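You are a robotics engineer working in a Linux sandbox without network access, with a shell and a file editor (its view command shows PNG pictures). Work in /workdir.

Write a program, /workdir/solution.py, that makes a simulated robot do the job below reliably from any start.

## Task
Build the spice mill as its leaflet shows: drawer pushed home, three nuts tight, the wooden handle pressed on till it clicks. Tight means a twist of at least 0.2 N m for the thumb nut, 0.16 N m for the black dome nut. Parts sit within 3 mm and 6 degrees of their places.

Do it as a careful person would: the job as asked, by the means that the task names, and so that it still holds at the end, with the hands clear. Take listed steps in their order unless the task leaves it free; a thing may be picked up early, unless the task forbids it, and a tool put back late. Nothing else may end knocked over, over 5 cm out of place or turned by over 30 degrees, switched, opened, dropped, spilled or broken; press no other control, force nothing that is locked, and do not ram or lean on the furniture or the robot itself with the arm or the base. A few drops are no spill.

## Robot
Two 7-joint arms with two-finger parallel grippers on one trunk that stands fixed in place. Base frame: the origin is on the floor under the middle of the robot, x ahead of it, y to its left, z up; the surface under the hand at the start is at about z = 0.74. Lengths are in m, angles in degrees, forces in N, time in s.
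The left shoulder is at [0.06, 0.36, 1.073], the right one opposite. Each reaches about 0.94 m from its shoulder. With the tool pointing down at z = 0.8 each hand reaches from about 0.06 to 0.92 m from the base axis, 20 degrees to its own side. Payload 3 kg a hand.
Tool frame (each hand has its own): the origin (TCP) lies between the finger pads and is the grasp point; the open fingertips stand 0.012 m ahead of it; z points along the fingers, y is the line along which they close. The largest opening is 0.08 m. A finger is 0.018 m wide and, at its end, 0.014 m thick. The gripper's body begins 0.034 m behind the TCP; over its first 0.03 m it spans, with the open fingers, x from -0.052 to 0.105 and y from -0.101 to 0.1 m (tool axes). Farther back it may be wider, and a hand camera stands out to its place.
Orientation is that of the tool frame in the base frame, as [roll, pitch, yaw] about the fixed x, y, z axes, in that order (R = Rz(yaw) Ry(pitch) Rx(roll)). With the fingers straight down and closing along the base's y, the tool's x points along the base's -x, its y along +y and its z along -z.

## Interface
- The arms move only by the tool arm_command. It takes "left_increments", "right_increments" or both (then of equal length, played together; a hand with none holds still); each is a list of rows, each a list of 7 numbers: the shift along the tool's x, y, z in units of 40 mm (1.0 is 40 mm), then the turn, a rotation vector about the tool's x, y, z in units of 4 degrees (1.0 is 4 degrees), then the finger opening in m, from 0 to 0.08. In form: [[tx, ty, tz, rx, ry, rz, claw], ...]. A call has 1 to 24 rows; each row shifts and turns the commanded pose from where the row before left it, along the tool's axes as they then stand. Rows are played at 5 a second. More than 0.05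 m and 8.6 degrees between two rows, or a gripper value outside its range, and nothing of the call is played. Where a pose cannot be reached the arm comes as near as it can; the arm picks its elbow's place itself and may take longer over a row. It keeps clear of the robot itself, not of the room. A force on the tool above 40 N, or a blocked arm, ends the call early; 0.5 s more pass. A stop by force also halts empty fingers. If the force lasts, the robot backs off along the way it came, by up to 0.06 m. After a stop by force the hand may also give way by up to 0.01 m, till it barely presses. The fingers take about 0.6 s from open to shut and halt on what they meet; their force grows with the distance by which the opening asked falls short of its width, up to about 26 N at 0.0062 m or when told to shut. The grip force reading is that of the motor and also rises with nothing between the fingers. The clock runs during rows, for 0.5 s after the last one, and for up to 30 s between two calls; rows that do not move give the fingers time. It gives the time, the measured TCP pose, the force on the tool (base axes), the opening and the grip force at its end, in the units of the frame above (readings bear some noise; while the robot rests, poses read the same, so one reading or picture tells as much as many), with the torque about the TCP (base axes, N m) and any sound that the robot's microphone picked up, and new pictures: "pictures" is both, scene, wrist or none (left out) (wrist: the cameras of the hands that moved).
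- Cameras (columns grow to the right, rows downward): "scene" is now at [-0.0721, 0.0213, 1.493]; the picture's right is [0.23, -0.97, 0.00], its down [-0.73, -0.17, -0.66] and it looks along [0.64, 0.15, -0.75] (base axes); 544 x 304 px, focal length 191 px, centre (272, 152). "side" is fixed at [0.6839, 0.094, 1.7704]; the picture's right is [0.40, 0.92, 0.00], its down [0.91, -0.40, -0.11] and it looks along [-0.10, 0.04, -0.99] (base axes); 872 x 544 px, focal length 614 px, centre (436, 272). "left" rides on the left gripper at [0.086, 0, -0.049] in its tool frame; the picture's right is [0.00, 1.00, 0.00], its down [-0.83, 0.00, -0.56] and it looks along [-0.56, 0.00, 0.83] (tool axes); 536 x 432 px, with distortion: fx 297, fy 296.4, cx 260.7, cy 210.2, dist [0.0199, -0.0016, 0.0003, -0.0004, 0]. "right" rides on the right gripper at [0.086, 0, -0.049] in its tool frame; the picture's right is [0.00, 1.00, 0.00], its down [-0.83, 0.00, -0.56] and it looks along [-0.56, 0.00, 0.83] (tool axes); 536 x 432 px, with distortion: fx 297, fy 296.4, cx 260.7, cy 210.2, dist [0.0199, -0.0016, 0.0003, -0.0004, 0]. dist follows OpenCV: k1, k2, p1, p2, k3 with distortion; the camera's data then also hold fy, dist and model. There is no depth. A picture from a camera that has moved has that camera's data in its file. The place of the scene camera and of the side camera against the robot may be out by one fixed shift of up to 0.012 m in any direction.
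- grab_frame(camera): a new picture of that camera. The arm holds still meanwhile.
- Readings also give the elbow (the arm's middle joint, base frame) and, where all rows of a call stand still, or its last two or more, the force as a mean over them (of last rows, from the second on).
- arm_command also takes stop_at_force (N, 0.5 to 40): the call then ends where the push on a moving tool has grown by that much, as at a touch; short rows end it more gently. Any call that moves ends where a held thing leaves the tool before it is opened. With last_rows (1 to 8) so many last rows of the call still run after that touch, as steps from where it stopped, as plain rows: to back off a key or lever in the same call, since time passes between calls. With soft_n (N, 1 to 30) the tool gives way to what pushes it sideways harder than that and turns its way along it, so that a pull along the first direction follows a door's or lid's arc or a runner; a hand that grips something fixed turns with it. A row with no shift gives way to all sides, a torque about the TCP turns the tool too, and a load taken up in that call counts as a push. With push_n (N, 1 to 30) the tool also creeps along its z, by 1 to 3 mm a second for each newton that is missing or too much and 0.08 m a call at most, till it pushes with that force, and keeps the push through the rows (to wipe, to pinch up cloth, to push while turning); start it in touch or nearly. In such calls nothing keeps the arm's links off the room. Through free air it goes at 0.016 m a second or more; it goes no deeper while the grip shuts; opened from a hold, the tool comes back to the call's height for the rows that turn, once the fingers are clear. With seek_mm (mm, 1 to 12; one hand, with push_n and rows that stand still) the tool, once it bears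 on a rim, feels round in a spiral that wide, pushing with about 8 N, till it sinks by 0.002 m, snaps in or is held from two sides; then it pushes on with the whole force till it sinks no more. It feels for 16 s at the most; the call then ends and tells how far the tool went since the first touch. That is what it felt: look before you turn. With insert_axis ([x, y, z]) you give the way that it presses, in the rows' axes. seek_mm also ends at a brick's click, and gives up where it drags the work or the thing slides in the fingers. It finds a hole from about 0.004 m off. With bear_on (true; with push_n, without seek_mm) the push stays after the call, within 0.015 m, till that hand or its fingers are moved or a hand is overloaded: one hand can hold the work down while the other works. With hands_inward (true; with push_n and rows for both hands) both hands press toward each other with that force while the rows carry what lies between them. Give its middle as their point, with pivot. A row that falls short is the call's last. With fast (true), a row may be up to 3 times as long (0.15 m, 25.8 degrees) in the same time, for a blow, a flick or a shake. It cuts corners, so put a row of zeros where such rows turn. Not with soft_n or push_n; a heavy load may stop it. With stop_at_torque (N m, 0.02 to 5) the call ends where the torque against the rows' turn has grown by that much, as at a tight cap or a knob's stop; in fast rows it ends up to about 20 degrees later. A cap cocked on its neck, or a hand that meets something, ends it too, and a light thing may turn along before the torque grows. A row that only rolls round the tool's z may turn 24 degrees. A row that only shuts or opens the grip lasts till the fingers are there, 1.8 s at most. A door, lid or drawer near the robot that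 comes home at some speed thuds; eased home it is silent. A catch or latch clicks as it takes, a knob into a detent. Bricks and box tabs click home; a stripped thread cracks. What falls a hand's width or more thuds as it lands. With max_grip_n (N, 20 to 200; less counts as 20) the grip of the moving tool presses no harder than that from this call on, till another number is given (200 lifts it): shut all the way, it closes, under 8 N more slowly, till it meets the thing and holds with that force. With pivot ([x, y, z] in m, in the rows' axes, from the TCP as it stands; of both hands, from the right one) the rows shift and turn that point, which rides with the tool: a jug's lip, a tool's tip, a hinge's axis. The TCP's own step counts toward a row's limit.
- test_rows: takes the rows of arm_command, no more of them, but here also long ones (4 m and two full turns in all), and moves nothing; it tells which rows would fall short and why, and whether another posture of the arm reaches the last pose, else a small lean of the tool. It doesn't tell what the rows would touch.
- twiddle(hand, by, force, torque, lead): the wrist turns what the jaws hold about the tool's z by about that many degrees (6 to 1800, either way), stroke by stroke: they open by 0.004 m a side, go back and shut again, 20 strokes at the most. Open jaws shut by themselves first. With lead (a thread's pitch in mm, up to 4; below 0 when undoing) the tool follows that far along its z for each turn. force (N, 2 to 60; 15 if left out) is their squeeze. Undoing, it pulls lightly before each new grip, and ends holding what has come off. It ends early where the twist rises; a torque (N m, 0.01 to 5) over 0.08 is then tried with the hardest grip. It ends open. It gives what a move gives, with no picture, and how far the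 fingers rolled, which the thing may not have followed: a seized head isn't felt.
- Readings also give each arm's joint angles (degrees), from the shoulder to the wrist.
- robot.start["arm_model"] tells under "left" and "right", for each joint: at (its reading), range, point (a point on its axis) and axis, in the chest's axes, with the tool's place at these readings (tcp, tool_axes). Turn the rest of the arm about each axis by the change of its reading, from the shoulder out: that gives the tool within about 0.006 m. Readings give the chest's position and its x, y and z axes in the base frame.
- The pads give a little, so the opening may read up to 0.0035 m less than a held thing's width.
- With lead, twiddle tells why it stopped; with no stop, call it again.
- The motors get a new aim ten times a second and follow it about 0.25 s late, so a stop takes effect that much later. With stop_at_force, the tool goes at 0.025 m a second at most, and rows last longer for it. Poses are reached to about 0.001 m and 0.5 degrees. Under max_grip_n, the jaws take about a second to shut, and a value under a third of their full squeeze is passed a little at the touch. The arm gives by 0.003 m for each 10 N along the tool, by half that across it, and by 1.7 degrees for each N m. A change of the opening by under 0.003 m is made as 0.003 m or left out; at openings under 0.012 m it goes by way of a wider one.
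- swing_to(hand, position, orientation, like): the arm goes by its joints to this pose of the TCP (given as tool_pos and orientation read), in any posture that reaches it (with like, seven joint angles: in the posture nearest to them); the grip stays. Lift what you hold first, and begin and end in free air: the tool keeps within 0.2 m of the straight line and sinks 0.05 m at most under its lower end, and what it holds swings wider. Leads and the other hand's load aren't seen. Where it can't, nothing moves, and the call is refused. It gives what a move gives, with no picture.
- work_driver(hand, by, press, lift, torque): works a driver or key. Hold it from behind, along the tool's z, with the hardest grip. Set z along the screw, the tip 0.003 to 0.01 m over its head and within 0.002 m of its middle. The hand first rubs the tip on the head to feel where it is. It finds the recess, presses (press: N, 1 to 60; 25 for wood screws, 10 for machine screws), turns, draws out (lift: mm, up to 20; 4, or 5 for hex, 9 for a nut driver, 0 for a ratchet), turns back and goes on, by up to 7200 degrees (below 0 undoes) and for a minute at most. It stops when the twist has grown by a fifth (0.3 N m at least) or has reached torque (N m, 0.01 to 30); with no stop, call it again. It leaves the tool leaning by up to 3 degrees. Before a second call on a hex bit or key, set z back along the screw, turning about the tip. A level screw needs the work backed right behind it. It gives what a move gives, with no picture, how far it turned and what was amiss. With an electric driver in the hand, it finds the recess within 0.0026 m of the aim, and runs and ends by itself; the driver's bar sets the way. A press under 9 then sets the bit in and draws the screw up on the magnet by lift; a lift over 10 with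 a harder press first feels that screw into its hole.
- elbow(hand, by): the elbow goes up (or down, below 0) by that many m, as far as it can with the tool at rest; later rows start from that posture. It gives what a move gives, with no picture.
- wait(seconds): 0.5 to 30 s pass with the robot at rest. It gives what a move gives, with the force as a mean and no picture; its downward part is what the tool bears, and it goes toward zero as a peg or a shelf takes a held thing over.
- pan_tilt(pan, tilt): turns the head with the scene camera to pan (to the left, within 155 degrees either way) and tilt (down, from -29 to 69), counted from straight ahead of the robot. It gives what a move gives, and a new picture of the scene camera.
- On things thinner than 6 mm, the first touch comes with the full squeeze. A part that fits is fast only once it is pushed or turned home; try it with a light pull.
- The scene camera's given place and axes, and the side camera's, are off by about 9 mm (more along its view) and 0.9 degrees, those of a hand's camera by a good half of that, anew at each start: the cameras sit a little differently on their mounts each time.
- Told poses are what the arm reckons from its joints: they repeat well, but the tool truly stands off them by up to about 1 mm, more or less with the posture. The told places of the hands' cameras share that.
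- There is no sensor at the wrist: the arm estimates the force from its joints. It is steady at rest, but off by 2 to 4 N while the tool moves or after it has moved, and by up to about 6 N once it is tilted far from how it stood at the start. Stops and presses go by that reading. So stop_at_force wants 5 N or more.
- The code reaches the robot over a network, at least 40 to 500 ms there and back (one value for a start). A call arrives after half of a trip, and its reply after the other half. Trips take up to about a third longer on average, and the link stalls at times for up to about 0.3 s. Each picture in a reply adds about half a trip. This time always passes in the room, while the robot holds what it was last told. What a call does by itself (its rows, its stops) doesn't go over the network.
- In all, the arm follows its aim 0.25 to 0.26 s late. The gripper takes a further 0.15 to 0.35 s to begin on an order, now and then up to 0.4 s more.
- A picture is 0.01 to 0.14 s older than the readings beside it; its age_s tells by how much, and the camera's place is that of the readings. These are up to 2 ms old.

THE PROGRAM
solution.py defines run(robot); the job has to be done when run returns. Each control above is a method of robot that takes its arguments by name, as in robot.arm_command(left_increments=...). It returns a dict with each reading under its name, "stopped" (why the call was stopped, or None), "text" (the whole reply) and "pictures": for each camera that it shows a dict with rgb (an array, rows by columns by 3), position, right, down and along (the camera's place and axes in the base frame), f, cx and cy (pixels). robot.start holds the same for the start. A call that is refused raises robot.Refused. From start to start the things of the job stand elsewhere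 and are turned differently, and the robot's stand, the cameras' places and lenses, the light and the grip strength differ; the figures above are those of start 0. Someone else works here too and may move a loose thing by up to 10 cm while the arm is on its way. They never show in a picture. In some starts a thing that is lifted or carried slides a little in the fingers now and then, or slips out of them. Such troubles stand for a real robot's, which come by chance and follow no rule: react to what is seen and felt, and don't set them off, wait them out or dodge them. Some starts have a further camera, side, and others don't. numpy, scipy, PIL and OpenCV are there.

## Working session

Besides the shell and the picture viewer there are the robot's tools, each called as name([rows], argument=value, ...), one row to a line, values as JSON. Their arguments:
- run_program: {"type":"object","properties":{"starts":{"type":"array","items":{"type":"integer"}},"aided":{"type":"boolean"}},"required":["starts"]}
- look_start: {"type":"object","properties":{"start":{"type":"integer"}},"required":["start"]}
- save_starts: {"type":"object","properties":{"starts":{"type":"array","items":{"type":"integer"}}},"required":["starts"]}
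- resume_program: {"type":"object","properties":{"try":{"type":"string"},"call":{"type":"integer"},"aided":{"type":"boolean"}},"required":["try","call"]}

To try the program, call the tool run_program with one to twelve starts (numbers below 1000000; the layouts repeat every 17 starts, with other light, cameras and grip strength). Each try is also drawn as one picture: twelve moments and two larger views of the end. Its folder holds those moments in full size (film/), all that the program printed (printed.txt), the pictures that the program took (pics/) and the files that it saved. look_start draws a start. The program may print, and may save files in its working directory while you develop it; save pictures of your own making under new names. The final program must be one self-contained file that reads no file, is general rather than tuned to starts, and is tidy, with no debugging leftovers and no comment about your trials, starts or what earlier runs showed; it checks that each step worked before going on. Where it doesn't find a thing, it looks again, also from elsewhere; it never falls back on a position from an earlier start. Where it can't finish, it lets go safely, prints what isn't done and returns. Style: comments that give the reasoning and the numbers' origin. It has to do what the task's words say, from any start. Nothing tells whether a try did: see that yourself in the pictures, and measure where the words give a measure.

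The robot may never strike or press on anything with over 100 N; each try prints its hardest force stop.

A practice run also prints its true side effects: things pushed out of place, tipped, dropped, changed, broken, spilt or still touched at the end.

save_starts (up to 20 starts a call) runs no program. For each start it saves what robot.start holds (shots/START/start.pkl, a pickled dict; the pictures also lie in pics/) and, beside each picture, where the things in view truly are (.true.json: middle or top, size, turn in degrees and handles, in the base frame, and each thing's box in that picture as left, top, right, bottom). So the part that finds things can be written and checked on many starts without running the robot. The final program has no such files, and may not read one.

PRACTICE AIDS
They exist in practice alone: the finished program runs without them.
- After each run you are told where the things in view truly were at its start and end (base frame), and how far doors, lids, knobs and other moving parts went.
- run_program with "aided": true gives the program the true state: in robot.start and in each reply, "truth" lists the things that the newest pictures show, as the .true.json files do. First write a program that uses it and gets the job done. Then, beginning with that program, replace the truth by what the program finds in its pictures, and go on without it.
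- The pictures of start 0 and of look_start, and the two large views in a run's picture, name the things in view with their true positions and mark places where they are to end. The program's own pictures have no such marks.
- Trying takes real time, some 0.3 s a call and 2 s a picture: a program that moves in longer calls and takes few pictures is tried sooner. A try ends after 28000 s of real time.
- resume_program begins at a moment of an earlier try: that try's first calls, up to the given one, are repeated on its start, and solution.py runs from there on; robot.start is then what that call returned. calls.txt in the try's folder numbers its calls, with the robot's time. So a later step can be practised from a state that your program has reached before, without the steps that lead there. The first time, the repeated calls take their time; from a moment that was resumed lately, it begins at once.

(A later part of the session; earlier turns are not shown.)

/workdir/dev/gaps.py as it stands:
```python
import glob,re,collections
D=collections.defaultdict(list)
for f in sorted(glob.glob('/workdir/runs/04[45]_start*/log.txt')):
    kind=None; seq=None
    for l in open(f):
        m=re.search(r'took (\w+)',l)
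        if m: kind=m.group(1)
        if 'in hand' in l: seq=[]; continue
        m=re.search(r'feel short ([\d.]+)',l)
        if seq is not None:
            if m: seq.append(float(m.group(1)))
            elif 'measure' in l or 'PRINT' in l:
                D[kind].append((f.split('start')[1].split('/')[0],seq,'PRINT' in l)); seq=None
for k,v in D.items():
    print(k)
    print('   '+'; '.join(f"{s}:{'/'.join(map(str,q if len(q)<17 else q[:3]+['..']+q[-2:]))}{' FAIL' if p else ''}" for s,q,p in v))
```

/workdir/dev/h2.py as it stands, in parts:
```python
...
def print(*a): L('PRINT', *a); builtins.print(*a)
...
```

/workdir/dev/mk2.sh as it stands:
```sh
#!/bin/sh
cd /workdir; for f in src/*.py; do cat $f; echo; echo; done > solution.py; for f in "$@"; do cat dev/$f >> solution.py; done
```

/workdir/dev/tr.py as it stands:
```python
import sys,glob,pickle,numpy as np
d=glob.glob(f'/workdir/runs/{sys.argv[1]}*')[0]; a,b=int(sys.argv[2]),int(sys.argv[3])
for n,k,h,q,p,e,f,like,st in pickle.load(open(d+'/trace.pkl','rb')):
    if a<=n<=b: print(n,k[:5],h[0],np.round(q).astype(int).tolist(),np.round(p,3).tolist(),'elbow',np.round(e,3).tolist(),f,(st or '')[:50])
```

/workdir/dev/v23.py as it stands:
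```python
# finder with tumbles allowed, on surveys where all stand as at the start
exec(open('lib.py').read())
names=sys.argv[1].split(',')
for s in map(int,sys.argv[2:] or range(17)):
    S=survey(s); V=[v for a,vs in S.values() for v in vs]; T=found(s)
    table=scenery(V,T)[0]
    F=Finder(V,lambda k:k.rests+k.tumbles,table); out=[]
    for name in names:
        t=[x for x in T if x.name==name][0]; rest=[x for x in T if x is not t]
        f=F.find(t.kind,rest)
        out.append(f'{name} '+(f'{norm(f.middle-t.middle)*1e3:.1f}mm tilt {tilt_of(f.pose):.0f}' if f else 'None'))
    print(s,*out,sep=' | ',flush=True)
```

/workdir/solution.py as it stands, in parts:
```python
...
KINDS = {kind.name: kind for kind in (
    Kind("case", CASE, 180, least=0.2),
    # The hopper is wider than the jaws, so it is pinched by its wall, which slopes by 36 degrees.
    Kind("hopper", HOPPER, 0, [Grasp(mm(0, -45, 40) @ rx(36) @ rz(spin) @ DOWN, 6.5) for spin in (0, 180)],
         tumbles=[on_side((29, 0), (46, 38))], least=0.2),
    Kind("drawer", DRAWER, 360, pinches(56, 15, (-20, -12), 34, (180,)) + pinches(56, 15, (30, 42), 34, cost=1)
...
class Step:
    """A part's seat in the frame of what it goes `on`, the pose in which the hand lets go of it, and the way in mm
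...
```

```bash
cd /workdir
dev/mk2.sh h2.py && python3 -c "import ast;ast.parse(open('solution.py').read())" && pgrep -fa python | head
```

```text
(no output)
```

run_program(starts=[33,34,36,38,40,44], aided=true)

```text
start 33: the program ran to its end; ended at 952 s after 416 calls; force stops 0; side effects: none; picture: runs/046_start33/film.png
truly, at the start (base frame, m): mill case middle [0.634, 0.225, 0.802], turned 96.0 degrees; mill drawer middle [0.475, -0.093, 0.758], turned -179.0 degrees; grinding ring middle [0.713, 0.024, 0.751], turned -176.0 degrees; mill spindle middle [0.438, 0.159, 0.792], turned 162.0 degrees; copper hopper middle [0.437, 0.035, 0.76], turned -90.0 degrees; bridge bar middle [0.668, -0.137, 0.758], turned -60.0 degrees; nylon washer middle [0.752, -0.053, 0.756], turned -60.0 degrees; steel collar middle [0.499, 0.153, 0.748], turned -101.0 degrees; red crank middle [0.763, 0.195, 0.766], turned 76.0 degrees; thumb nut middle [0.75, 0.307, 0.747], turned -142.0 degrees; thumb nut middle [0.76, 0.179, 0.747], turned 108.0 degrees; black dome nut middle [0.668, 0.485, 0.751], turned 41.0 degrees; wooden crank handle middle [0.611, 0.056, 0.753], turned -100.0 degrees; mill parts rest middle [0.715, -0.109, 0.747], turned -60.0 degrees; spindle holder middle [0.505, 0.35, 0.749], turned -90.0 degrees; brass post middle [0.5, -0.319, 0.787], turned -90.0 degrees
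truly, at the end (base frame, m): mill case middle [0.586, 0.243, 0.802], turned -104.0 degrees; mill drawer middle [0.577, 0.213, 0.77], turned -104.0 degrees; grinding ring middle [0.585, 0.243, 0.807], turned -115.0 degrees; mill spindle middle [0.585, 0.243, 0.843], turned 177.0 degrees; copper hopper middle [0.586, 0.243, 0.824], turned -69.0 degrees; bridge bar middle [0.586, 0.243, 0.849], turned -104.0 degrees; nylon washer middle [0.752, -0.053, 0.756], turned -60.0 degrees; steel collar middle [0.499, 0.153, 0.748], turned -101.0 degrees; red crank middle [0.422, -0.008, 0.751], turned 57.0 degrees; thumb nut middle [0.57, 0.182, 0.86], turned -162.0 degrees; thumb nut middle [0.601, 0.304, 0.863], turned -127.0 degrees; wooden crank handle middle [0.611, 0.056, 0.753], turned -100.0 degrees; spindle holder middle [0.505, 0.35, 0.749], turned -90.0 degrees; spice mill leaflet middle [0.917, 0.199, 0.873], turned -89.0 degrees; brass post middle [0.5, -0.363, 0.787], turned -90.0 degrees; brass post middle [0.5, -0.319, 0.787], turned -90.0 degrees
Attempt 1 at the nut failed: the fingers met something on their way to the crank.
Attempt 2 at the nut failed: no nut is in sight.
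Attempt 3 at the nut failed: the left arm fell short of its aim: stopped in row 2 (left hand): the arm was blocked; the commanded pose is now the measured one.
Attempt 4 at the nut failed: the left arm fell short of its aim: stopped in row 2 (left hand): the arm was blocked; the commanded pose is now the measured one.
The left arm stays where it is: the left arm fell short of its aim: stopped in row 2 (left hand): the arm was blocked; the commanded pose is now the measured one.
Not done: nut, washer, collar, crank, dome, handle 416 calls, t=952, cpu 215

start 34: the program ran to its end; ended at 996 s after 482 calls; force stops 0; side effects: none; picture: runs/046_start34/film.png
truly, at the start (base frame, m): mill case middle [0.585, 0.084, 0.802], turned -80.0 degrees; mill drawer middle [0.514, -0.1, 0.758], turned 93.0 degrees; grinding ring middle [0.689, 0.303, 0.751], turned -73.0 degrees; mill spindle middle [0.728, 0.156, 0.792], turned 79.0 degrees; copper hopper middle [0.43, 0.184, 0.76], turned 43.0 degrees; bridge bar middle [0.641, -0.142, 0.758], turned -91.0 degrees; nylon washer middle [0.757, -0.115, 0.756], turned -91.0 degrees; steel collar middle [0.751, 0.425, 0.748], turned -64.0 degrees; red crank middle [0.777, -0.14, 0.762], turned -122.0 degrees; thumb nut middle [0.577, 0.236, 0.747], turned 72.0 degrees; thumb nut middle [0.47, 0.429, 0.747], turned -26.0 degrees; black dome nut middle [0.659, 0.378, 0.751], turned -41.0 degrees; wooden crank handle middle [0.717, 0.056, 0.753], turned 128.0 degrees; brass post middle [0.5, -0.319, 0.787], turned -90.0 degrees; mill parts rest middle [0.696, -0.143, 0.747], turned -91.0 degrees; spindle holder middle [0.505, 0.35, 0.749], turned -90.0 degrees
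truly, at the end (base frame, m): mill case middle [0.554, 0.104, 0.802], turned -91.0 degrees; mill drawer middle [0.555, 0.073, 0.77], turned -91.0 degrees; grinding ring middle [0.554, 0.103, 0.807], turned -103.0 degrees; mill spindle middle [0.554, 0.104, 0.843], turned 78.0 degrees; copper hopper middle [0.553, 0.104, 0.824], turned -1.0 degrees; bridge bar middle [0.554, 0.104, 0.849], turned -90.0 degrees; nylon washer middle [0.757, -0.115, 0.756], turned -91.0 degrees; steel collar middle [0.751, 0.425, 0.748], turned -64.0 degrees; red crank middle [0.777, -0.14, 0.762], turned -122.0 degrees; thumb nut middle [0.554, 0.041, 0.86], turned 24.0 degrees; thumb nut middle [0.492, 0.169, 0.753], turned 15.0 degrees; black dome nut middle [0.659, 0.378, 0.751], turned -41.0 degrees; wooden crank handle middle [0.717, 0.056, 0.753], turned 128.0 degrees; brass post middle [0.5, -0.363, 0.787], turned -90.0 degrees; brass post middle [0.5, -0.319, 0.787], turned -90.0 degrees; brass post middle [0.5, -0.407, 0.787], turned -90.0 degrees
Attempt 1 at the drawer failed: the drawer slipped out of the fingers.
Attempt 1 at the nut failed: the nut slipped out of the fingers.
Attempt 2 at the nut failed: the nut does not show on the mill.
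Attempt 3 at the nut failed: no hand can get at the nut.
Attempt 4 at the nut failed: no hand can get at the nut.
Not done: nut, washer, collar, crank, dome, handle 482 calls, t=996, cpu 244

start 36: the program ran to its end; ended at 1086 s after 435 calls; force stops 0; side effects: none; picture: runs/046_start36/film.png
truly, at the start (base frame, m): mill case middle [0.48, 0.229, 0.802], turned -69.0 degrees; mill drawer middle [0.401, 0.021, 0.758], turned 156.0 degrees; grinding ring middle [0.664, 0.179, 0.751], turned -7.0 degrees; mill spindle middle [0.555, 0.477, 0.792], turned -56.0 degrees; copper hopper middle [0.84, 0.546, 0.76], turned -19.0 degrees; bridge bar middle [0.651, -0.005, 0.758], turned -104.0 degrees; nylon washer middle [0.77, -0.003, 0.756], turned -104.0 degrees; steel collar middle [0.737, 0.497, 0.748], turned 134.0 degrees; red crank middle [0.731, -0.083, 0.761], turned -104.0 degrees; thumb nut middle [0.669, 0.495, 0.747], turned -137.0 degrees; thumb nut middle [0.598, 0.162, 0.747], turned 46.0 degrees; black dome nut middle [0.899, 0.429, 0.751], turned -152.0 degrees; wooden crank handle middle [0.651, 0.245, 0.753], turned -162.0 degrees; mill parts rest middle [0.704, -0.018, 0.747], turned -104.0 degrees; brass post middle [0.55, -0.219, 0.787], turned -90.0 degrees; spindle holder middle [0.596, 0.443, 0.749], turned -103.0 degrees
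truly, at the end (base frame, m): mill case middle [0.48, 0.229, 0.802], turned -69.0 degrees; mill drawer middle [0.49, 0.2, 0.77], turned -69.0 degrees; grinding ring middle [0.479, 0.229, 0.807], turned 14.0 degrees; mill spindle middle [0.479, 0.229, 0.843], turned -124.0 degrees; copper hopper middle [0.479, 0.229, 0.824], turned 63.0 degrees; bridge bar middle [0.479, 0.229, 0.849], turned 110.0 degrees; nylon washer middle [0.48, 0.229, 0.855], turned 7.0 degrees; steel collar middle [0.48, 0.229, 0.865], turned 95.0 degrees; red crank middle [0.512, 0.207, 0.881], turned -34.0 degrees; thumb nut middle [0.458, 0.288, 0.86], turned -178.0 degrees; thumb nut middle [0.502, 0.17, 0.86], turned 48.0 degrees; black dome nut middle [0.479, 0.229, 0.9], turned 79.0 degrees; wooden crank handle middle [0.651, 0.245, 0.753], turned -162.0 degrees; brass post middle [0.55, -0.351, 0.787], turned -90.0 degrees; brass post middle [0.55, -0.307, 0.787], turned -90.0 degrees
Attempt 1 at the dome failed: no hand has room to get there.
Attempt 2 at the dome failed: no hand has room to get there.
Attempt 3 at the dome failed: no hand has room to get there.
Attempt 4 at the dome failed: no hand has room to get there.
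Not done: dome, handle 433 calls, t=1086, cpu 151

start 38: the program ran to its end; ended at 1303 s after 399 calls; force stops 0; side effects: none; picture: runs/046_start38/film.png
truly, at the start (base frame, m): mill case middle [0.484, 0.02, 0.802], turned -120.0 degrees; mill drawer middle [0.44, -0.174, 0.758], turned -59.0 degrees; grinding ring middle [0.623, 0.046, 0.751], turned -143.0 degrees; mill spindle middle [0.445, 0.212, 0.792], turned -26.0 degrees; copper hopper middle [0.569, 0.223, 0.76], turned -116.0 degrees; bridge bar middle [0.616, -0.161, 0.758], turned -81.0 degrees; nylon washer middle [0.725, -0.115, 0.756], turned -81.0 degrees; steel collar middle [0.724, 0.455, 0.748], turned -14.0 degrees; red crank middle [0.784, -0.188, 0.751], turned -120.0 degrees; thumb nut middle [0.642, 0.33, 0.747], turned -89.0 degrees; thumb nut middle [0.75, 0.015, 0.747], turned -37.0 degrees; black dome nut middle [0.67, 0.402, 0.751], turned -59.0 degrees; wooden crank handle middle [0.702, 0.098, 0.753], turned 118.0 degrees; spindle holder middle [0.505, 0.35, 0.749], turned -90.0 degrees; brass post middle [0.5, -0.319, 0.787], turned -90.0 degrees; brass post middle [0.5, -0.363, 0.787], turned -90.0 degrees
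truly, at the end (base frame, m): mill case middle [0.482, 0.021, 0.802], turned -119.0 degrees; mill drawer middle [0.468, -0.006, 0.77], turned -119.0 degrees; grinding ring middle [0.482, 0.02, 0.807], turned -113.0 degrees; mill spindle middle [0.482, 0.021, 0.843], turned -117.0 degrees; copper hopper middle [0.483, 0.019, 0.824], turned -131.0 degrees; bridge bar middle [0.482, 0.02, 0.849], turned 60.0 degrees; nylon washer middle [0.482, 0.021, 0.855], turned -52.0 degrees; steel collar middle [0.482, 0.02, 0.865], turned -60.0 degrees; red crank middle [0.463, -0.013, 0.883], turned -119.0 degrees; thumb nut middle [0.451, -0.034, 0.86], turned -141.0 degrees; thumb nut middle [0.513, 0.075, 0.86], turned -43.0 degrees; black dome nut middle [0.482, 0.021, 0.894], turned -144.0 degrees; wooden crank handle middle [0.442, -0.051, 0.895], turned -5.0 degrees; brass post middle [0.5, -0.363, 0.787], turned -90.0 degrees; brass post middle [0.5, -0.319, 0.787], turned -90.0 degrees; brass post middle [0.5, -0.407, 0.787], turned -90.0 degrees
The mill is built. 399 calls, t=1303, cpu 154

start 40: the program ran to its end; ended at 2021 s after 680 calls; force stops 1, the hardest at 40 N; side effects: none; picture: runs/046_start40/film.png
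truly, at the start (base frame, m): mill case middle [0.551, 0.094, 0.802], turned 6.0 degrees; mill drawer middle [0.762, 0.077, 0.758], turned -84.0 degrees; grinding ring middle [0.361, 0.152, 0.751], turned -131.0 degrees; mill spindle middle [0.7, 0.439, 0.792], turned -148.0 degrees; copper hopper middle [0.743, 0.253, 0.76], turned 13.0 degrees; bridge bar middle [0.553, -0.17, 0.758], turned -69.0 degrees; nylon washer middle [0.649, -0.101, 0.756], turned -69.0 degrees; steel collar middle [0.381, 0.301, 0.748], turned 57.0 degrees; red crank middle [0.495, -0.018, 0.751], turned 160.0 degrees; thumb nut middle [0.774, 0.429, 0.747], turned 71.0 degrees; thumb nut middle [0.499, 0.465, 0.747], turned 136.0 degrees; black dome nut middle [0.64, 0.394, 0.751], turned 90.0 degrees; wooden crank handle middle [0.637, 0.226, 0.753], turned 49.0 degrees; spindle holder middle [0.505, 0.35, 0.749], turned -90.0 degrees; mill parts rest middle [0.604, -0.15, 0.747], turned -69.0 degrees; brass post middle [0.5, -0.319, 0.787], turned -90.0 degrees
truly, at the end (base frame, m): mill case middle [0.54, 0.105, 0.802], turned -59.0 degrees; mill drawer middle [0.554, 0.078, 0.77], turned -59.0 degrees; grinding ring middle [0.539, 0.105, 0.807], turned -160.0 degrees; mill spindle middle [0.539, 0.106, 0.843], turned -149.0 degrees; copper hopper middle [0.54, 0.104, 0.824], turned 88.0 degrees; bridge bar middle [0.54, 0.105, 0.849], turned -59.0 degrees; nylon washer middle [0.54, 0.106, 0.855], turned -46.0 degrees; steel collar middle [0.539, 0.106, 0.865], turned 52.0 degrees; red crank middle [0.559, 0.073, 0.883], turned -60.0 degrees; thumb nut middle [0.507, 0.159, 0.86], turned 21.0 degrees; thumb nut middle [0.572, 0.051, 0.86], turned 56.0 degrees; black dome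 nut middle [0.539, 0.106, 0.895], turned 70.0 degrees; wooden crank handle middle [0.58, 0.035, 0.894], turned 109.0 degrees; brass post middle [0.5, -0.363, 0.787], turned -90.0 degrees; brass post middle [0.5, -0.319, 0.787], turned -90.0 degrees; brass post middle [0.5, -0.407, 0.787], turned -90.0 degrees
Attempt 1 at the handle failed: the handle does not show on the mill.
The mill is built. 680 calls, t=2021, cpu 242

start 44: the program ran to its end; ended at 1384 s after 518 calls; force stops 1, the hardest at 40 N; side effects: none; picture: runs/046_start44/film.png
truly, at the start (base frame, m): mill case middle [0.577, 0.184, 0.802], turned -96.0 degrees; mill drawer middle [0.34, 0.087, 0.758], turned 112.0 degrees; grinding ring middle [0.71, 0.331, 0.751], turned 123.0 degrees; mill spindle middle [0.617, 0.504, 0.792], turned 145.0 degrees; copper hopper middle [0.592, 0.41, 0.76], turned -92.0 degrees; bridge bar middle [0.608, 0.002, 0.758], turned -106.0 degrees; nylon washer middle [0.726, 0.0, 0.756], turned -106.0 degrees; steel collar middle [0.679, 0.462, 0.748], turned -19.0 degrees; red crank middle [0.751, -0.017, 0.762], turned -117.0 degrees; thumb nut middle [0.694, 0.398, 0.747], turned 58.0 degrees; thumb nut middle [0.449, 0.221, 0.747], turned -169.0 degrees; black dome nut middle [0.679, 0.163, 0.751], turned -123.0 degrees; wooden crank handle middle [0.486, 0.336, 0.753], turned -123.0 degrees; mill parts rest middle [0.661, -0.013, 0.747], turned -106.0 degrees; spindle holder middle [0.505, 0.45, 0.749], turned -90.0 degrees; brass post middle [0.5, -0.219, 0.787], turned -90.0 degrees
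truly, at the end (base frame, m): mill case middle [0.571, 0.196, 0.802], turned -136.0 degrees; mill drawer middle [0.55, 0.174, 0.77], turned -136.0 degrees; grinding ring middle [0.571, 0.196, 0.807], turned 136.0 degrees; mill spindle middle [0.572, 0.196, 0.843], turned 130.0 degrees; copper hopper middle [0.571, 0.197, 0.824], turned -141.0 degrees; bridge bar middle [0.572, 0.196, 0.849], turned -137.0 degrees; nylon washer middle [0.571, 0.196, 0.855], turned -106.0 degrees; steel collar middle [0.571, 0.196, 0.865], turned -43.0 degrees; red crank middle [0.542, 0.17, 0.883], turned -139.0 degrees; thumb nut middle [0.617, 0.239, 0.86], turned 22.0 degrees; thumb nut middle [0.526, 0.152, 0.86], turned 123.0 degrees; black dome nut middle [0.571, 0.196, 0.894], turned -120.0 degrees; wooden crank handle middle [0.51, 0.141, 0.895], turned -1.0 degrees; brass post middle [0.5, -0.351, 0.787], turned -90.0 degrees; brass post middle [0.5, -0.307, 0.787], turned -90.0 degrees; brass post middle [0.5, -0.263, 0.787], turned -90.0 degrees
Attempt 1 at the drawer failed: the drawer slipped out of the fingers.
Attempt 1 at the crank failed: the fingers closed to 0.0 mm, which is not the crank's width.
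The mill is built. 518 calls, t=1384, cpu 255
```

```bash
cd /workdir; grep -n "" runs/046_start33/log.txt | sed -n '/== .* bar/,$p' | cut -c1-210
```

```text
56:== #148 t=276 bar
57:   #151 measure barx1 1v edge 0.75 col 0.87 ok err [-1.8, -0.8, 0.0] yaw 0.1 tilt 0/0
58:  #155 took bar left lean 0 width 21.6 cost 0.4
59:   #158 measure casex5 1v edge 0.65 col 0.33 ok err [-1.2, -1.9, -0.5] yaw 0.1 tilt 0/0
60:   #158 in hand [-0.8, -0.7, -0.1] [0.3, 0.2, -0.3] ev 0.45 err [-1.7, -1.5, -0.7] yaw 0.3 tilt 0/0
61:    #161 feel short 1.3
62:   #164 measure casex6 1v edge 0.63 col 0.51 ok err [-0.9, -1.4, -0.7] yaw 0.2 tilt 0/0
63:   #164 measure barx1 1v edge 0.71 col 0.68 ok err [-1.0, -1.1, -1.6] yaw 0.2 tilt 0/0
64:   inspect bar [-0.2, -0.2, -0.9]
65:== #164 t=305 nut
66:   #168 measure nutx1 1v edge 0.72 col 0.83 ok err [-1.4, -1.0, 0.5] tilt 0/0
67:  #172 took nut left lean 12 width 25.8 cost 0.6
68:   #176 measure casex6 1v edge 0.46 col 0.56 ok err [-0.4, -1.2, -0.8] yaw -0.1 tilt 0/0
69:   #176 in hand [-0.8, -0.4, 0.4] [0.1, 0.5, 0.0] ev 0.42 err [-1.0, -0.7, -0.7] tilt 1/0
70:    #178 feel short 6.3
71:    #181 feel short 8.1
72:    #184 feel short 6.6
73:    #187 feel short 7.0
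74:    #190 feel short 2.2
75:   #193 measure casex7 1v edge 0.54 col 0.55 ok err [-0.3, -1.3, -1.4] yaw -0.1 tilt 0/0
76:   #193 measure nutx1 1v edge 0.64 col 0.74 ok err [-0.8, -1.5, -1.0] tilt 0/0
77:   inspect nut [-0.6, -0.0, 5.9]
78:   #195 measure casex7 1v edge 0.60 col 0.58 ok err [-0.6, -1.4, -1.2] yaw -0.1 tilt 0/0
79:   #195 measure nutx1 1v edge 0.61 col 0.77 ok err [-1.0, -1.6, -1.2] tilt 0/0
80:   inspect nut [-0.6, 0.1, 5.5]
81:    #198 twiddle left [1.1, 0.5, 0.1] None  1080.0
82:    #199 twiddle left [-1.0, 0.6, -0.5] None  920.0
83:    #200 twiddle left [0.5, 0.5, -0.9] the twist at the wrist rose to the torque asked for  135.0
84:   #203 measure casex7 1v edge 0.64 col 0.58 ok err [-0.9, 0.1, -1.3] yaw -0.2 tilt 0/0
85:   #203 measure nutx1 1v edge 0.70 col 0.82 ok err [-0.4, 0.0, -1.0] tilt 0/0
86:   inspect nut [-0.7, 0.1, -0.2]
87:== #203 t=510 nut
88:   #206 measure crankx1 1v edge 0.66 col 0.81 ok err [0.1, -2.1, -2.1] yaw 0.9 tilt 3/0
89:    #208 feel short 3.4
90:    #209 feel short 3.5
91:PRINT Attempt 1 at the nut failed: the fingers met something on their way to the crank.
92:   #257 measure casex7 5v edge 0.55 col 0.61 ok err [-1.0, -1.3, -1.3] yaw -0.3 tilt 0/0
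93:  #257 survey missing ['nut'] [0.586 0.241] -105
94:== #257 t=573 nut
95:   #261 measure crankx1 1v edge 0.67 col 0.71 ok err [0.7, -2.7, -2.7] yaw 1.7 tilt 4/0
96:  #265 took crank left lean 4 width 4.8 cost 1.6
97:    #269 feel short 5.8
98:   #272 measure crankx1 1v edge 0.63 col 0.71 ok err [-1.1, -0.6, 0.0] yaw -0.4 tilt 0/0
99:  #272 set down
100:PRINT Attempt 2 at the nut failed: no nut is in sight.
101:   #318 measure casex7 5v edge 0.57 col 0.59 ok err [-0.8, -1.3, -1.3] yaw -0.3 tilt 0/0
102:  #318 survey missing [] [0.586 0.241] -105
103:== #318 t=672 nut
104:  #328 examined nut err [-1.4, -0.6, 0.5] tilt 0/0 heading 0
105:   #332 measure nutx1 1v edge 0.71 col 0.80 ok err [-2.1, -1.2, 0.5] tilt 0/0
106:  #336 took nut left lean 0 width 25.5 cost 0.8
107:   #339 measure casex7 1v edge 0.65 col 0.68 ok err [-0.7, -1.4, -0.6] yaw -0.2 tilt 0/0
108:   #339 in hand [-0.6, -0.4, -0.1] [0.0, 0.9, 0.0] ev 0.58 err [-0.3, -1.4, -1.3] tilt 1/0
109:    #341 feel short 1.8
110:   #344 measure casex8 1v edge 0.64 col 0.70 ok err [-1.0, -1.7, -0.6] yaw -0.0 tilt 0/0
111:   #344 measure nutx1 1v edge 0.71 col 0.69 ok err [-0.3, -1.0, -1.0] tilt 0/0
112:   inspect nut [0.1, 0.1, 5.2]
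113:   #346 measure casex8 1v edge 0.61 col 0.58 ok err [-1.2, -2.2, -1.1] yaw 0.2 tilt 0/0
114:   #346 measure nutx1 1v edge 0.66 col 0.81 ok err [-0.9, -1.6, -0.2] tilt 0/0
115:   inspect nut [0.2, -0.1, 6.4]
116:    #349 twiddle left [7.3, -0.3, -2.3] the arm was blocked (forearm on something outside); the commanded pose is now the measured one  712.0
117:    #350 twiddle left [4.1, 2.3, -0.2] the arm was blocked; the commanded pose is now the measured one  0.0
118:    #351 twiddle left [2.4, 2.4, -0.2] the arm was blocked; the commanded pose is now the measured one  0.0
119:    #352 twiddle left [3.2, 2.9, -0.2] the arm was blocked; the commanded pose is now the measured one  0.0
120:    #354 arm_command left [1.2, -0.3, -0.5] stopped in row 2 (left hand): the arm was blocked; the commanded pose is now the measured one  
121:PRINT Attempt 3 at the nut failed: the left arm fell short of its aim: stopped in row 2 (left hand): the arm was blocked; the commanded pose is now the measured one.
122:   #401 measure casex8 5v edge 0.56 col 0.59 ok err [-1.1, -2.2, -1.1] yaw -0.0 tilt 0/0
123:  #401 survey missing [] [0.586 0.241] -105
124:== #401 t=861 nut
125:   #405 measure casex8 1v edge 0.60 col 0.43 ok err [-1.3, -1.3, -0.7] yaw -0.2 tilt 0/0
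126:   #405 measure nutx1 1v edge 0.77 col 0.81 ok err [-0.4, -0.0, -0.3] tilt 0/0
127:   inspect nut [0.4, 0.2, 3.9]
128:    #408 twiddle left [-0.2, 1.3, 1.4] the arm was blocked (forearm on something outside); the commanded pose is now the measured one  430.0
129:    #409 twiddle left [1.2, 3.9, 0.8] the arm was blocked; the commanded pose is now the measured one  0.0
130:    #410 twiddle left [-0.1, -3.5, 1.9] the arm was blocked (forearm on something outside); the commanded pose is now the measured one  134.0
131:    #411 twiddle left [2.2, 3.4, -0.4] the arm was blocked; the commanded pose is now the measured one  0.0
132:    #412 twiddle left [2.2, 0.5, -0.5] the arm was blocked; the commanded pose is now the measured one  0.0
133:    #413 twiddle left [0.7, 0.4, -0.4] the arm was blocked; the commanded pose is now the measured one  0.0
134:    #415 arm_command left [0.7, -0.3, -0.3] stopped in row 2 (left hand): the arm was blocked; the commanded pose is now the measured one  
135:PRINT Attempt 4 at the nut failed: the left arm fell short of its aim: stopped in row 2 (left hand): the arm was blocked; the commanded pose is now the measured one.
136:    #416 arm_command left [0.6, -0.4, -0.6] stopped in row 2 (left hand): the arm was blocked; the commanded pose is now the measured one  
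137:PRINT The left arm stays where it is: the left arm fell short of its aim: stopped in row 2 (left hand): the arm was blocked; the commanded pose is now the measured one.
138:PRINT Not done: nut, washer, collar, crank, dome, handle 416 calls, t=952, cpu 215
```

View /workdir/runs/046_start33/film.png

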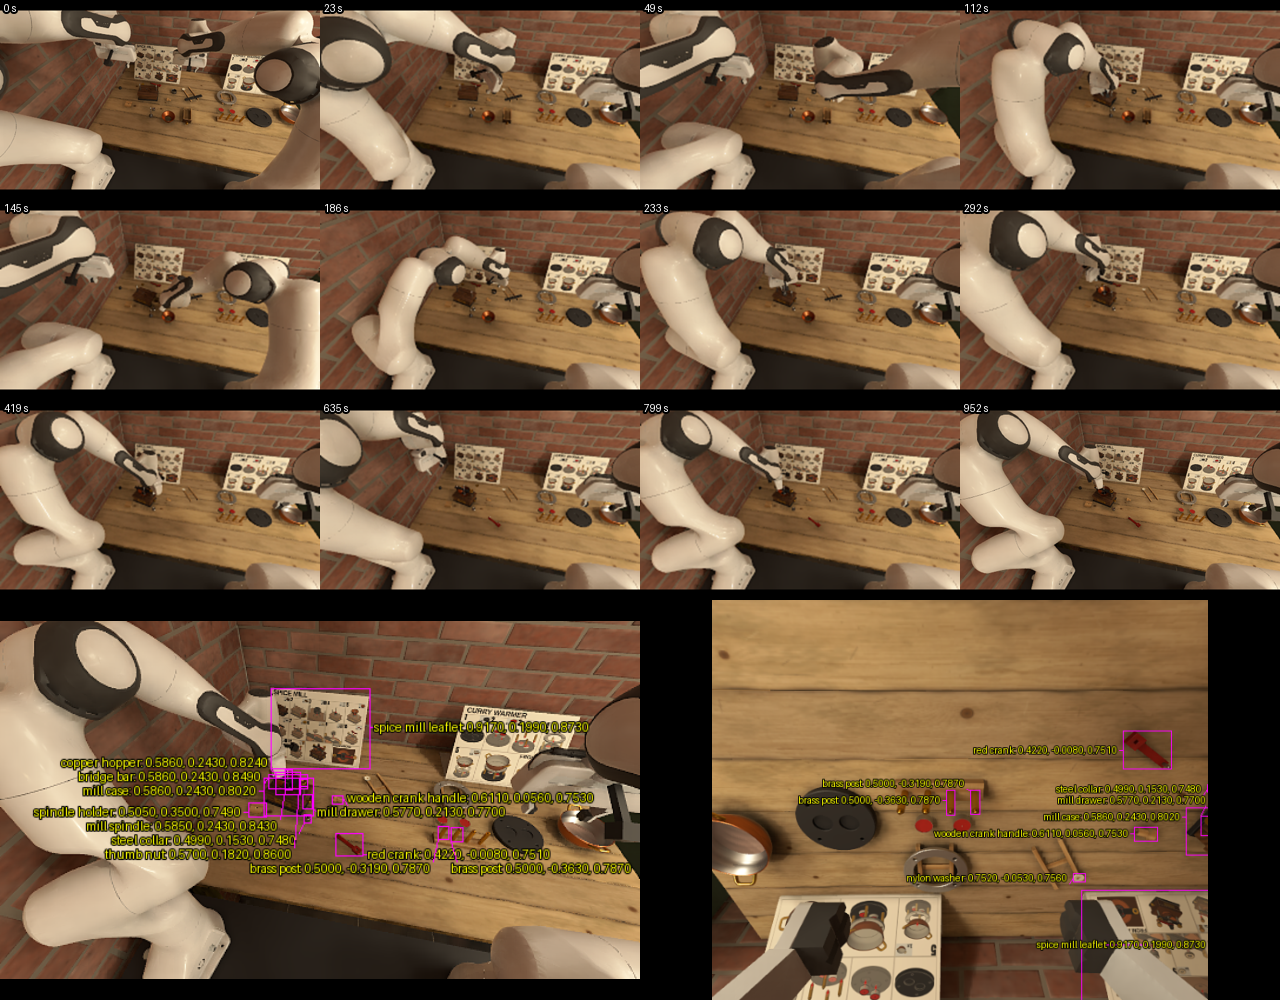

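```bash
cd /workdir && ls -l --time-style=full-iso runs/046_start*/log.txt | cut -c30-; cd dev; python3 tr.py 046_start33 194 203 | cut -c1-170; python3 tr.py 046_start33 345 356 | cut -c1-170;  python3 tr.py 046_start33 403 416 | cut -c1-170; python3 - <<'E'
import pickle,glob,numpy as np
for f in sorted(glob.glob('/workdir/runs/04[456]_start*/trace.pkl')):
    T=pickle.load(open(f,'rb')); out=[]
    for a,b in zip(T,T[1:]):
        if b[1]=='twiddle':
            if a[1]!='twiddle': out.append(f"| {b[2][0]} ({a[4][0]:.2f},{a[4][1]:.2f}) {a[5][1]:.2f}")
            out.append(f"{b[5][1]:.2f}")
    print(f.split('/')[3],*out)
E
```

```text
2 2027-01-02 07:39:16.458955471 +0000 runs/046_start33/log.txt
8 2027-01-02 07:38:34.361122290 +0000 runs/046_start34/log.txt
6 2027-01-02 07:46:17.001917987 +0000 runs/046_start36/log.txt
1 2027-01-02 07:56:26.612154064 +0000 runs/046_start38/log.txt
2 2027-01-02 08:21:40.736278299 +0000 runs/046_start40/log.txt
8 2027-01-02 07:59:48.501154136 +0000 runs/046_start44/log.txt
194 swing l [16, 9, 4, 128, -1, 44, -25] [0.57, 0.18, 0.943] elbow [0.183, 0.32, 1.373] [0.6, -0.9, -0.1] 
196 arm_c l [16, 13, 4, 129, -2, 38, -24] [0.57, 0.179, 0.904] elbow [0.203, 0.314, 1.363] [0.7, 1.0, 0.7] 
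197 arm_c l [16, 16, 3, 129, -2, 34, -24] [0.57, 0.18, 0.875] elbow [0.22, 0.309, 1.353] [0.0, 0.4, 1.5] 
198 twidd l [-25, 23, 44, 128, -27, 38, -188] [0.57, 0.181, 0.873] elbow [0.247, 0.385, 1.34] [1.1, 0.5, 0.1] 
199 twidd l [-30, 26, 48, 128, -30, 38, -206] [0.57, 0.181, 0.871] elbow [0.252, 0.399, 1.335] [-1.0, 0.6, -0.5] 
200 twidd l [-18, 21, 37, 128, -21, 36, -146] [0.57, 0.181, 0.871] elbow [0.243, 0.368, 1.343] [0.5, 0.5, -0.9] the twist at the wrist rose to the torque asked fo
201 arm_c l [-18, 21, 37, 128, -21, 36, -146] [0.57, 0.181, 0.871] elbow [0.243, 0.368, 1.343] [0.5, 0.5, -0.9] 
202 arm_c l [-23, 12, 42, 128, -10, 44, -153] [0.57, 0.181, 0.945] elbow [0.195, 0.356, 1.371] [0.0, -0.5, -0.6] 
345 swing l [3, 9, 3, 127, 0, 44, -9] [0.603, 0.304, 0.944] elbow [0.192, 0.349, 1.371] [1.4, -1.7, 1.0] 
347 arm_c l [4, 14, 3, 128, -1, 38, -8] [0.602, 0.302, 0.905] elbow [0.214, 0.347, 1.361] [0.8, -0.7, 1.6] 
348 arm_c l [4, 17, 2, 128, -1, 35, -8] [0.602, 0.302, 0.875] elbow [0.231, 0.346, 1.351] [1.0, -1.3, 0.9] 
349 twidd l [-39, 25, 45, 127, -29, 38, -209] [0.602, 0.303, 0.874] elbow [0.24, 0.432, 1.336] [7.3, -0.3, -2.3] the arm was blocked (forearm on something outside)
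350 twidd l [-39, 25, 45, 127, -29, 39, -210] [0.602, 0.303, 0.874] elbow [0.24, 0.432, 1.336] [4.1, 2.3, -0.2] the arm was blocked; the commanded pose is now the
351 twidd l [-39, 25, 45, 127, -29, 39, -210] [0.602, 0.303, 0.874] elbow [0.24, 0.432, 1.336] [2.4, 2.4, -0.2] the arm was blocked; the commanded pose is now the
352 twidd l [-39, 25, 45, 127, -29, 39, -210] [0.602, 0.303, 0.874] elbow [0.24, 0.432, 1.336] [3.2, 2.9, -0.2] the arm was blocked; the commanded pose is now the
353 arm_c l [-39, 25, 45, 127, -29, 39, -210] [0.603, 0.302, 0.874] elbow [0.24, 0.432, 1.336] [2.7, 0.1, 0.3] 
354 arm_c l [-40, 24, 46, 127, -28, 39, -210] [0.603, 0.301, 0.878] elbow [0.237, 0.431, 1.338] [1.2, -0.3, -0.5] stopped in row 2 (left hand): the arm was blocked;
355 swing l [-9, -19, 8, 139, 11, 85, 17] [0.407, 0.331, 1.053] elbow [0.039, 0.345, 1.399] [0.5, 1.3, 0.9] 
356 swing l [-9, -17, 8, 141, 11, 81, 17] [0.408, 0.332, 1.028] elbow [0.049, 0.347, 1.399] [0.2, 1.0, 0.7] 
403 swing l [6, 10, 0, 127, 0, 44, -159] [0.603, 0.303, 0.944] elbow [0.193, 0.346, 1.371] [0.6, 1.2, 0.7] 
404 arm_c l [6, 9, 0, 127, 0, 44, -159] [0.603, 0.303, 0.944] elbow [0.192, 0.346, 1.371] [0.7, 1.2, 0.7] 
406 arm_c l [5, 14, 0, 128, 0, 38, -159] [0.602, 0.304, 0.903] elbow [0.214, 0.345, 1.36] [0.7, -0.2, 0.2] 
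407 arm_c l [5, 17, 1, 128, -1, 35, -159] [0.603, 0.304, 0.873] elbow [0.232, 0.343, 1.35] [0.9, -0.6, 1.8] 
408 twidd l [-40, 25, 45, 127, -29, 39, -210] [0.601, 0.3, 0.874] elbow [0.239, 0.432, 1.336] [-0.2, 1.3, 1.4] the arm was blocked (forearm on something outside)
409 twidd l [-39, 25, 45, 127, -29, 39, -210] [0.602, 0.3, 0.875] elbow [0.24, 0.432, 1.336] [1.2, 3.9, 0.8] the arm was blocked; the commanded pose is now the
410 twidd l [-39, 24, 45, 128, -28, 38, -206] [0.599, 0.306, 0.874] elbow [0.237, 0.43, 1.338] [-0.1, -3.5, 1.9] the arm was blocked (forearm on something outside)
411 twidd l [-40, 24, 45, 128, -29, 39, -206] [0.599, 0.305, 0.874] elbow [0.237, 0.432, 1.338] [2.2, 3.4, -0.4] the arm was blocked; the commanded pose is now the
412 twidd l [-40, 24, 45, 128, -29, 39, -206] [0.599, 0.305, 0.874] elbow [0.237, 0.432, 1.338] [2.2, 0.5, -0.5] the arm was blocked; the commanded pose is now the
413 twidd l [-40, 24, 45, 128, -29, 39, -206] [0.599, 0.305, 0.874] elbow [0.237, 0.432, 1.338] [0.7, 0.4, -0.4] the arm was blocked; the commanded pose is now the
414 arm_c l [-40, 24, 45, 128, -29, 39, -206] [0.599, 0.305, 0.874] elbow [0.237, 0.432, 1.338] [0.8, -0.9, -0.1] 
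415 arm_c l [-40, 24, 46, 128, -29, 39, -206] [0.599, 0.305, 0.878] elbow [0.235, 0.431, 1.339] [0.7, -0.3, -0.3] stopped in row 2 (left hand): the arm was blocked;
416 arm_c l [-41, 23, 46, 128, -28, 40, -206] [0.599, 0.305, 0.881] elbow [0.233, 0.431, 1.341] [0.6, -0.4, -0.6] stopped in row 2 (left hand): the arm was blocked;
044_start18 | l (0.54,0.08) 0.27 0.33 0.38 0.34 | l (0.43,0.01) 0.27 0.34 0.34 0.29 | r (0.48,0.05) -0.25 -0.16 -0.16 -0.18
044_start20 | l (0.55,0.09) 0.28 0.32 0.38 0.31 | l (0.54,0.21) 0.31 0.40 0.41 0.35 | l (0.54,0.15) 0.30 0.33 0.39 0.38
044_start24 | l (0.66,0.08) 0.26 0.32 0.36 0.30 | l (0.72,0.19) 0.31 0.39 0.40 0.32 | l (0.69,0.14) 0.29 0.36 0.38
044_start26 | l (0.54,0.04) 0.27 0.34 0.37 0.27 | l (0.54,0.17) 0.32 0.36 0.39 0.31 | l (0.54,0.11) 0.29 0.33 0.34
044_start28
045_start22 | r (0.50,-0.10) -0.29 -0.28 -0.28 -0.30 | l (0.43,0.01) 0.26 0.29 0.35 0.29 | l (0.46,-0.04) 0.25 0.29 0.32
045_start25 | l (0.41,0.07) 0.30 0.30 0.31 0.30 | l (0.41,0.20) 0.34 0.33 0.33 0.33 | l (0.41,0.13) 0.33 0.33 0.33 0.33
045_start28 | l (0.58,0.21) 0.32 0.41 0.41 0.36 | l (0.49,0.30) 0.35 0.35 0.35 0.35 | l (0.54,0.26) 0.33 0.34 0.35 0.34
045_start29 | r (0.44,0.09) -0.22 -0.16 -0.16 -0.21 | l (0.35,-0.00) 0.29 0.34 0.34 0.29 | r (0.39,0.05) -0.26 -0.26 -0.26 -0.26
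045_start30 | l (0.43,0.09) 0.30 0.31 0.31 0.30 | l (0.43,-0.04) 0.25 0.30 0.33 0.29 | r (0.43,0.03) -0.26 -0.26 -0.26 -0.26
045_start31 | l (0.65,0.10) 0.28 0.34 0.37 0.32 | l (0.65,0.23) 0.32 0.38 0.43 0.36 | l (0.65,0.17) 0.30 0.36 0.39
046_start33 | l (0.57,0.18) 0.31 0.39 0.40 0.37 | l (0.60,0.30) 0.35 0.43 0.43 0.43 0.43 | l (0.60,0.30) 0.34 0.43 0.43 0.43 0.43 0.43 0.43
046_start34 | l (0.55,0.04) 0.26 0.36 0.36 0.30
046_start36 | r (0.50,0.17) -0.18 -0.15 -0.15 -0.20 | l (0.46,0.29) 0.35 0.35 0.35 0.35
046_start38 | l (0.45,-0.04) 0.24 0.30 0.33 0.30 | l (0.51,0.07) 0.28 0.32 0.37 0.32 | l (0.48,0.02) 0.28 0.32 0.34
046_start40 | l (0.57,0.05) 0.26 0.32 0.36 0.30 | r (0.51,0.16) -0.18 -0.15 -0.15 -0.20 | l (0.54,0.10) 0.29 0.33 0.36 0.34
046_start44 | l (0.53,0.15) 0.31 0.40 0.40 0.33 | l (0.62,0.24) 0.33 0.41 0.42 0.34 | l (0.57,0.20) 0.33 0.35 0.36 0.34
```

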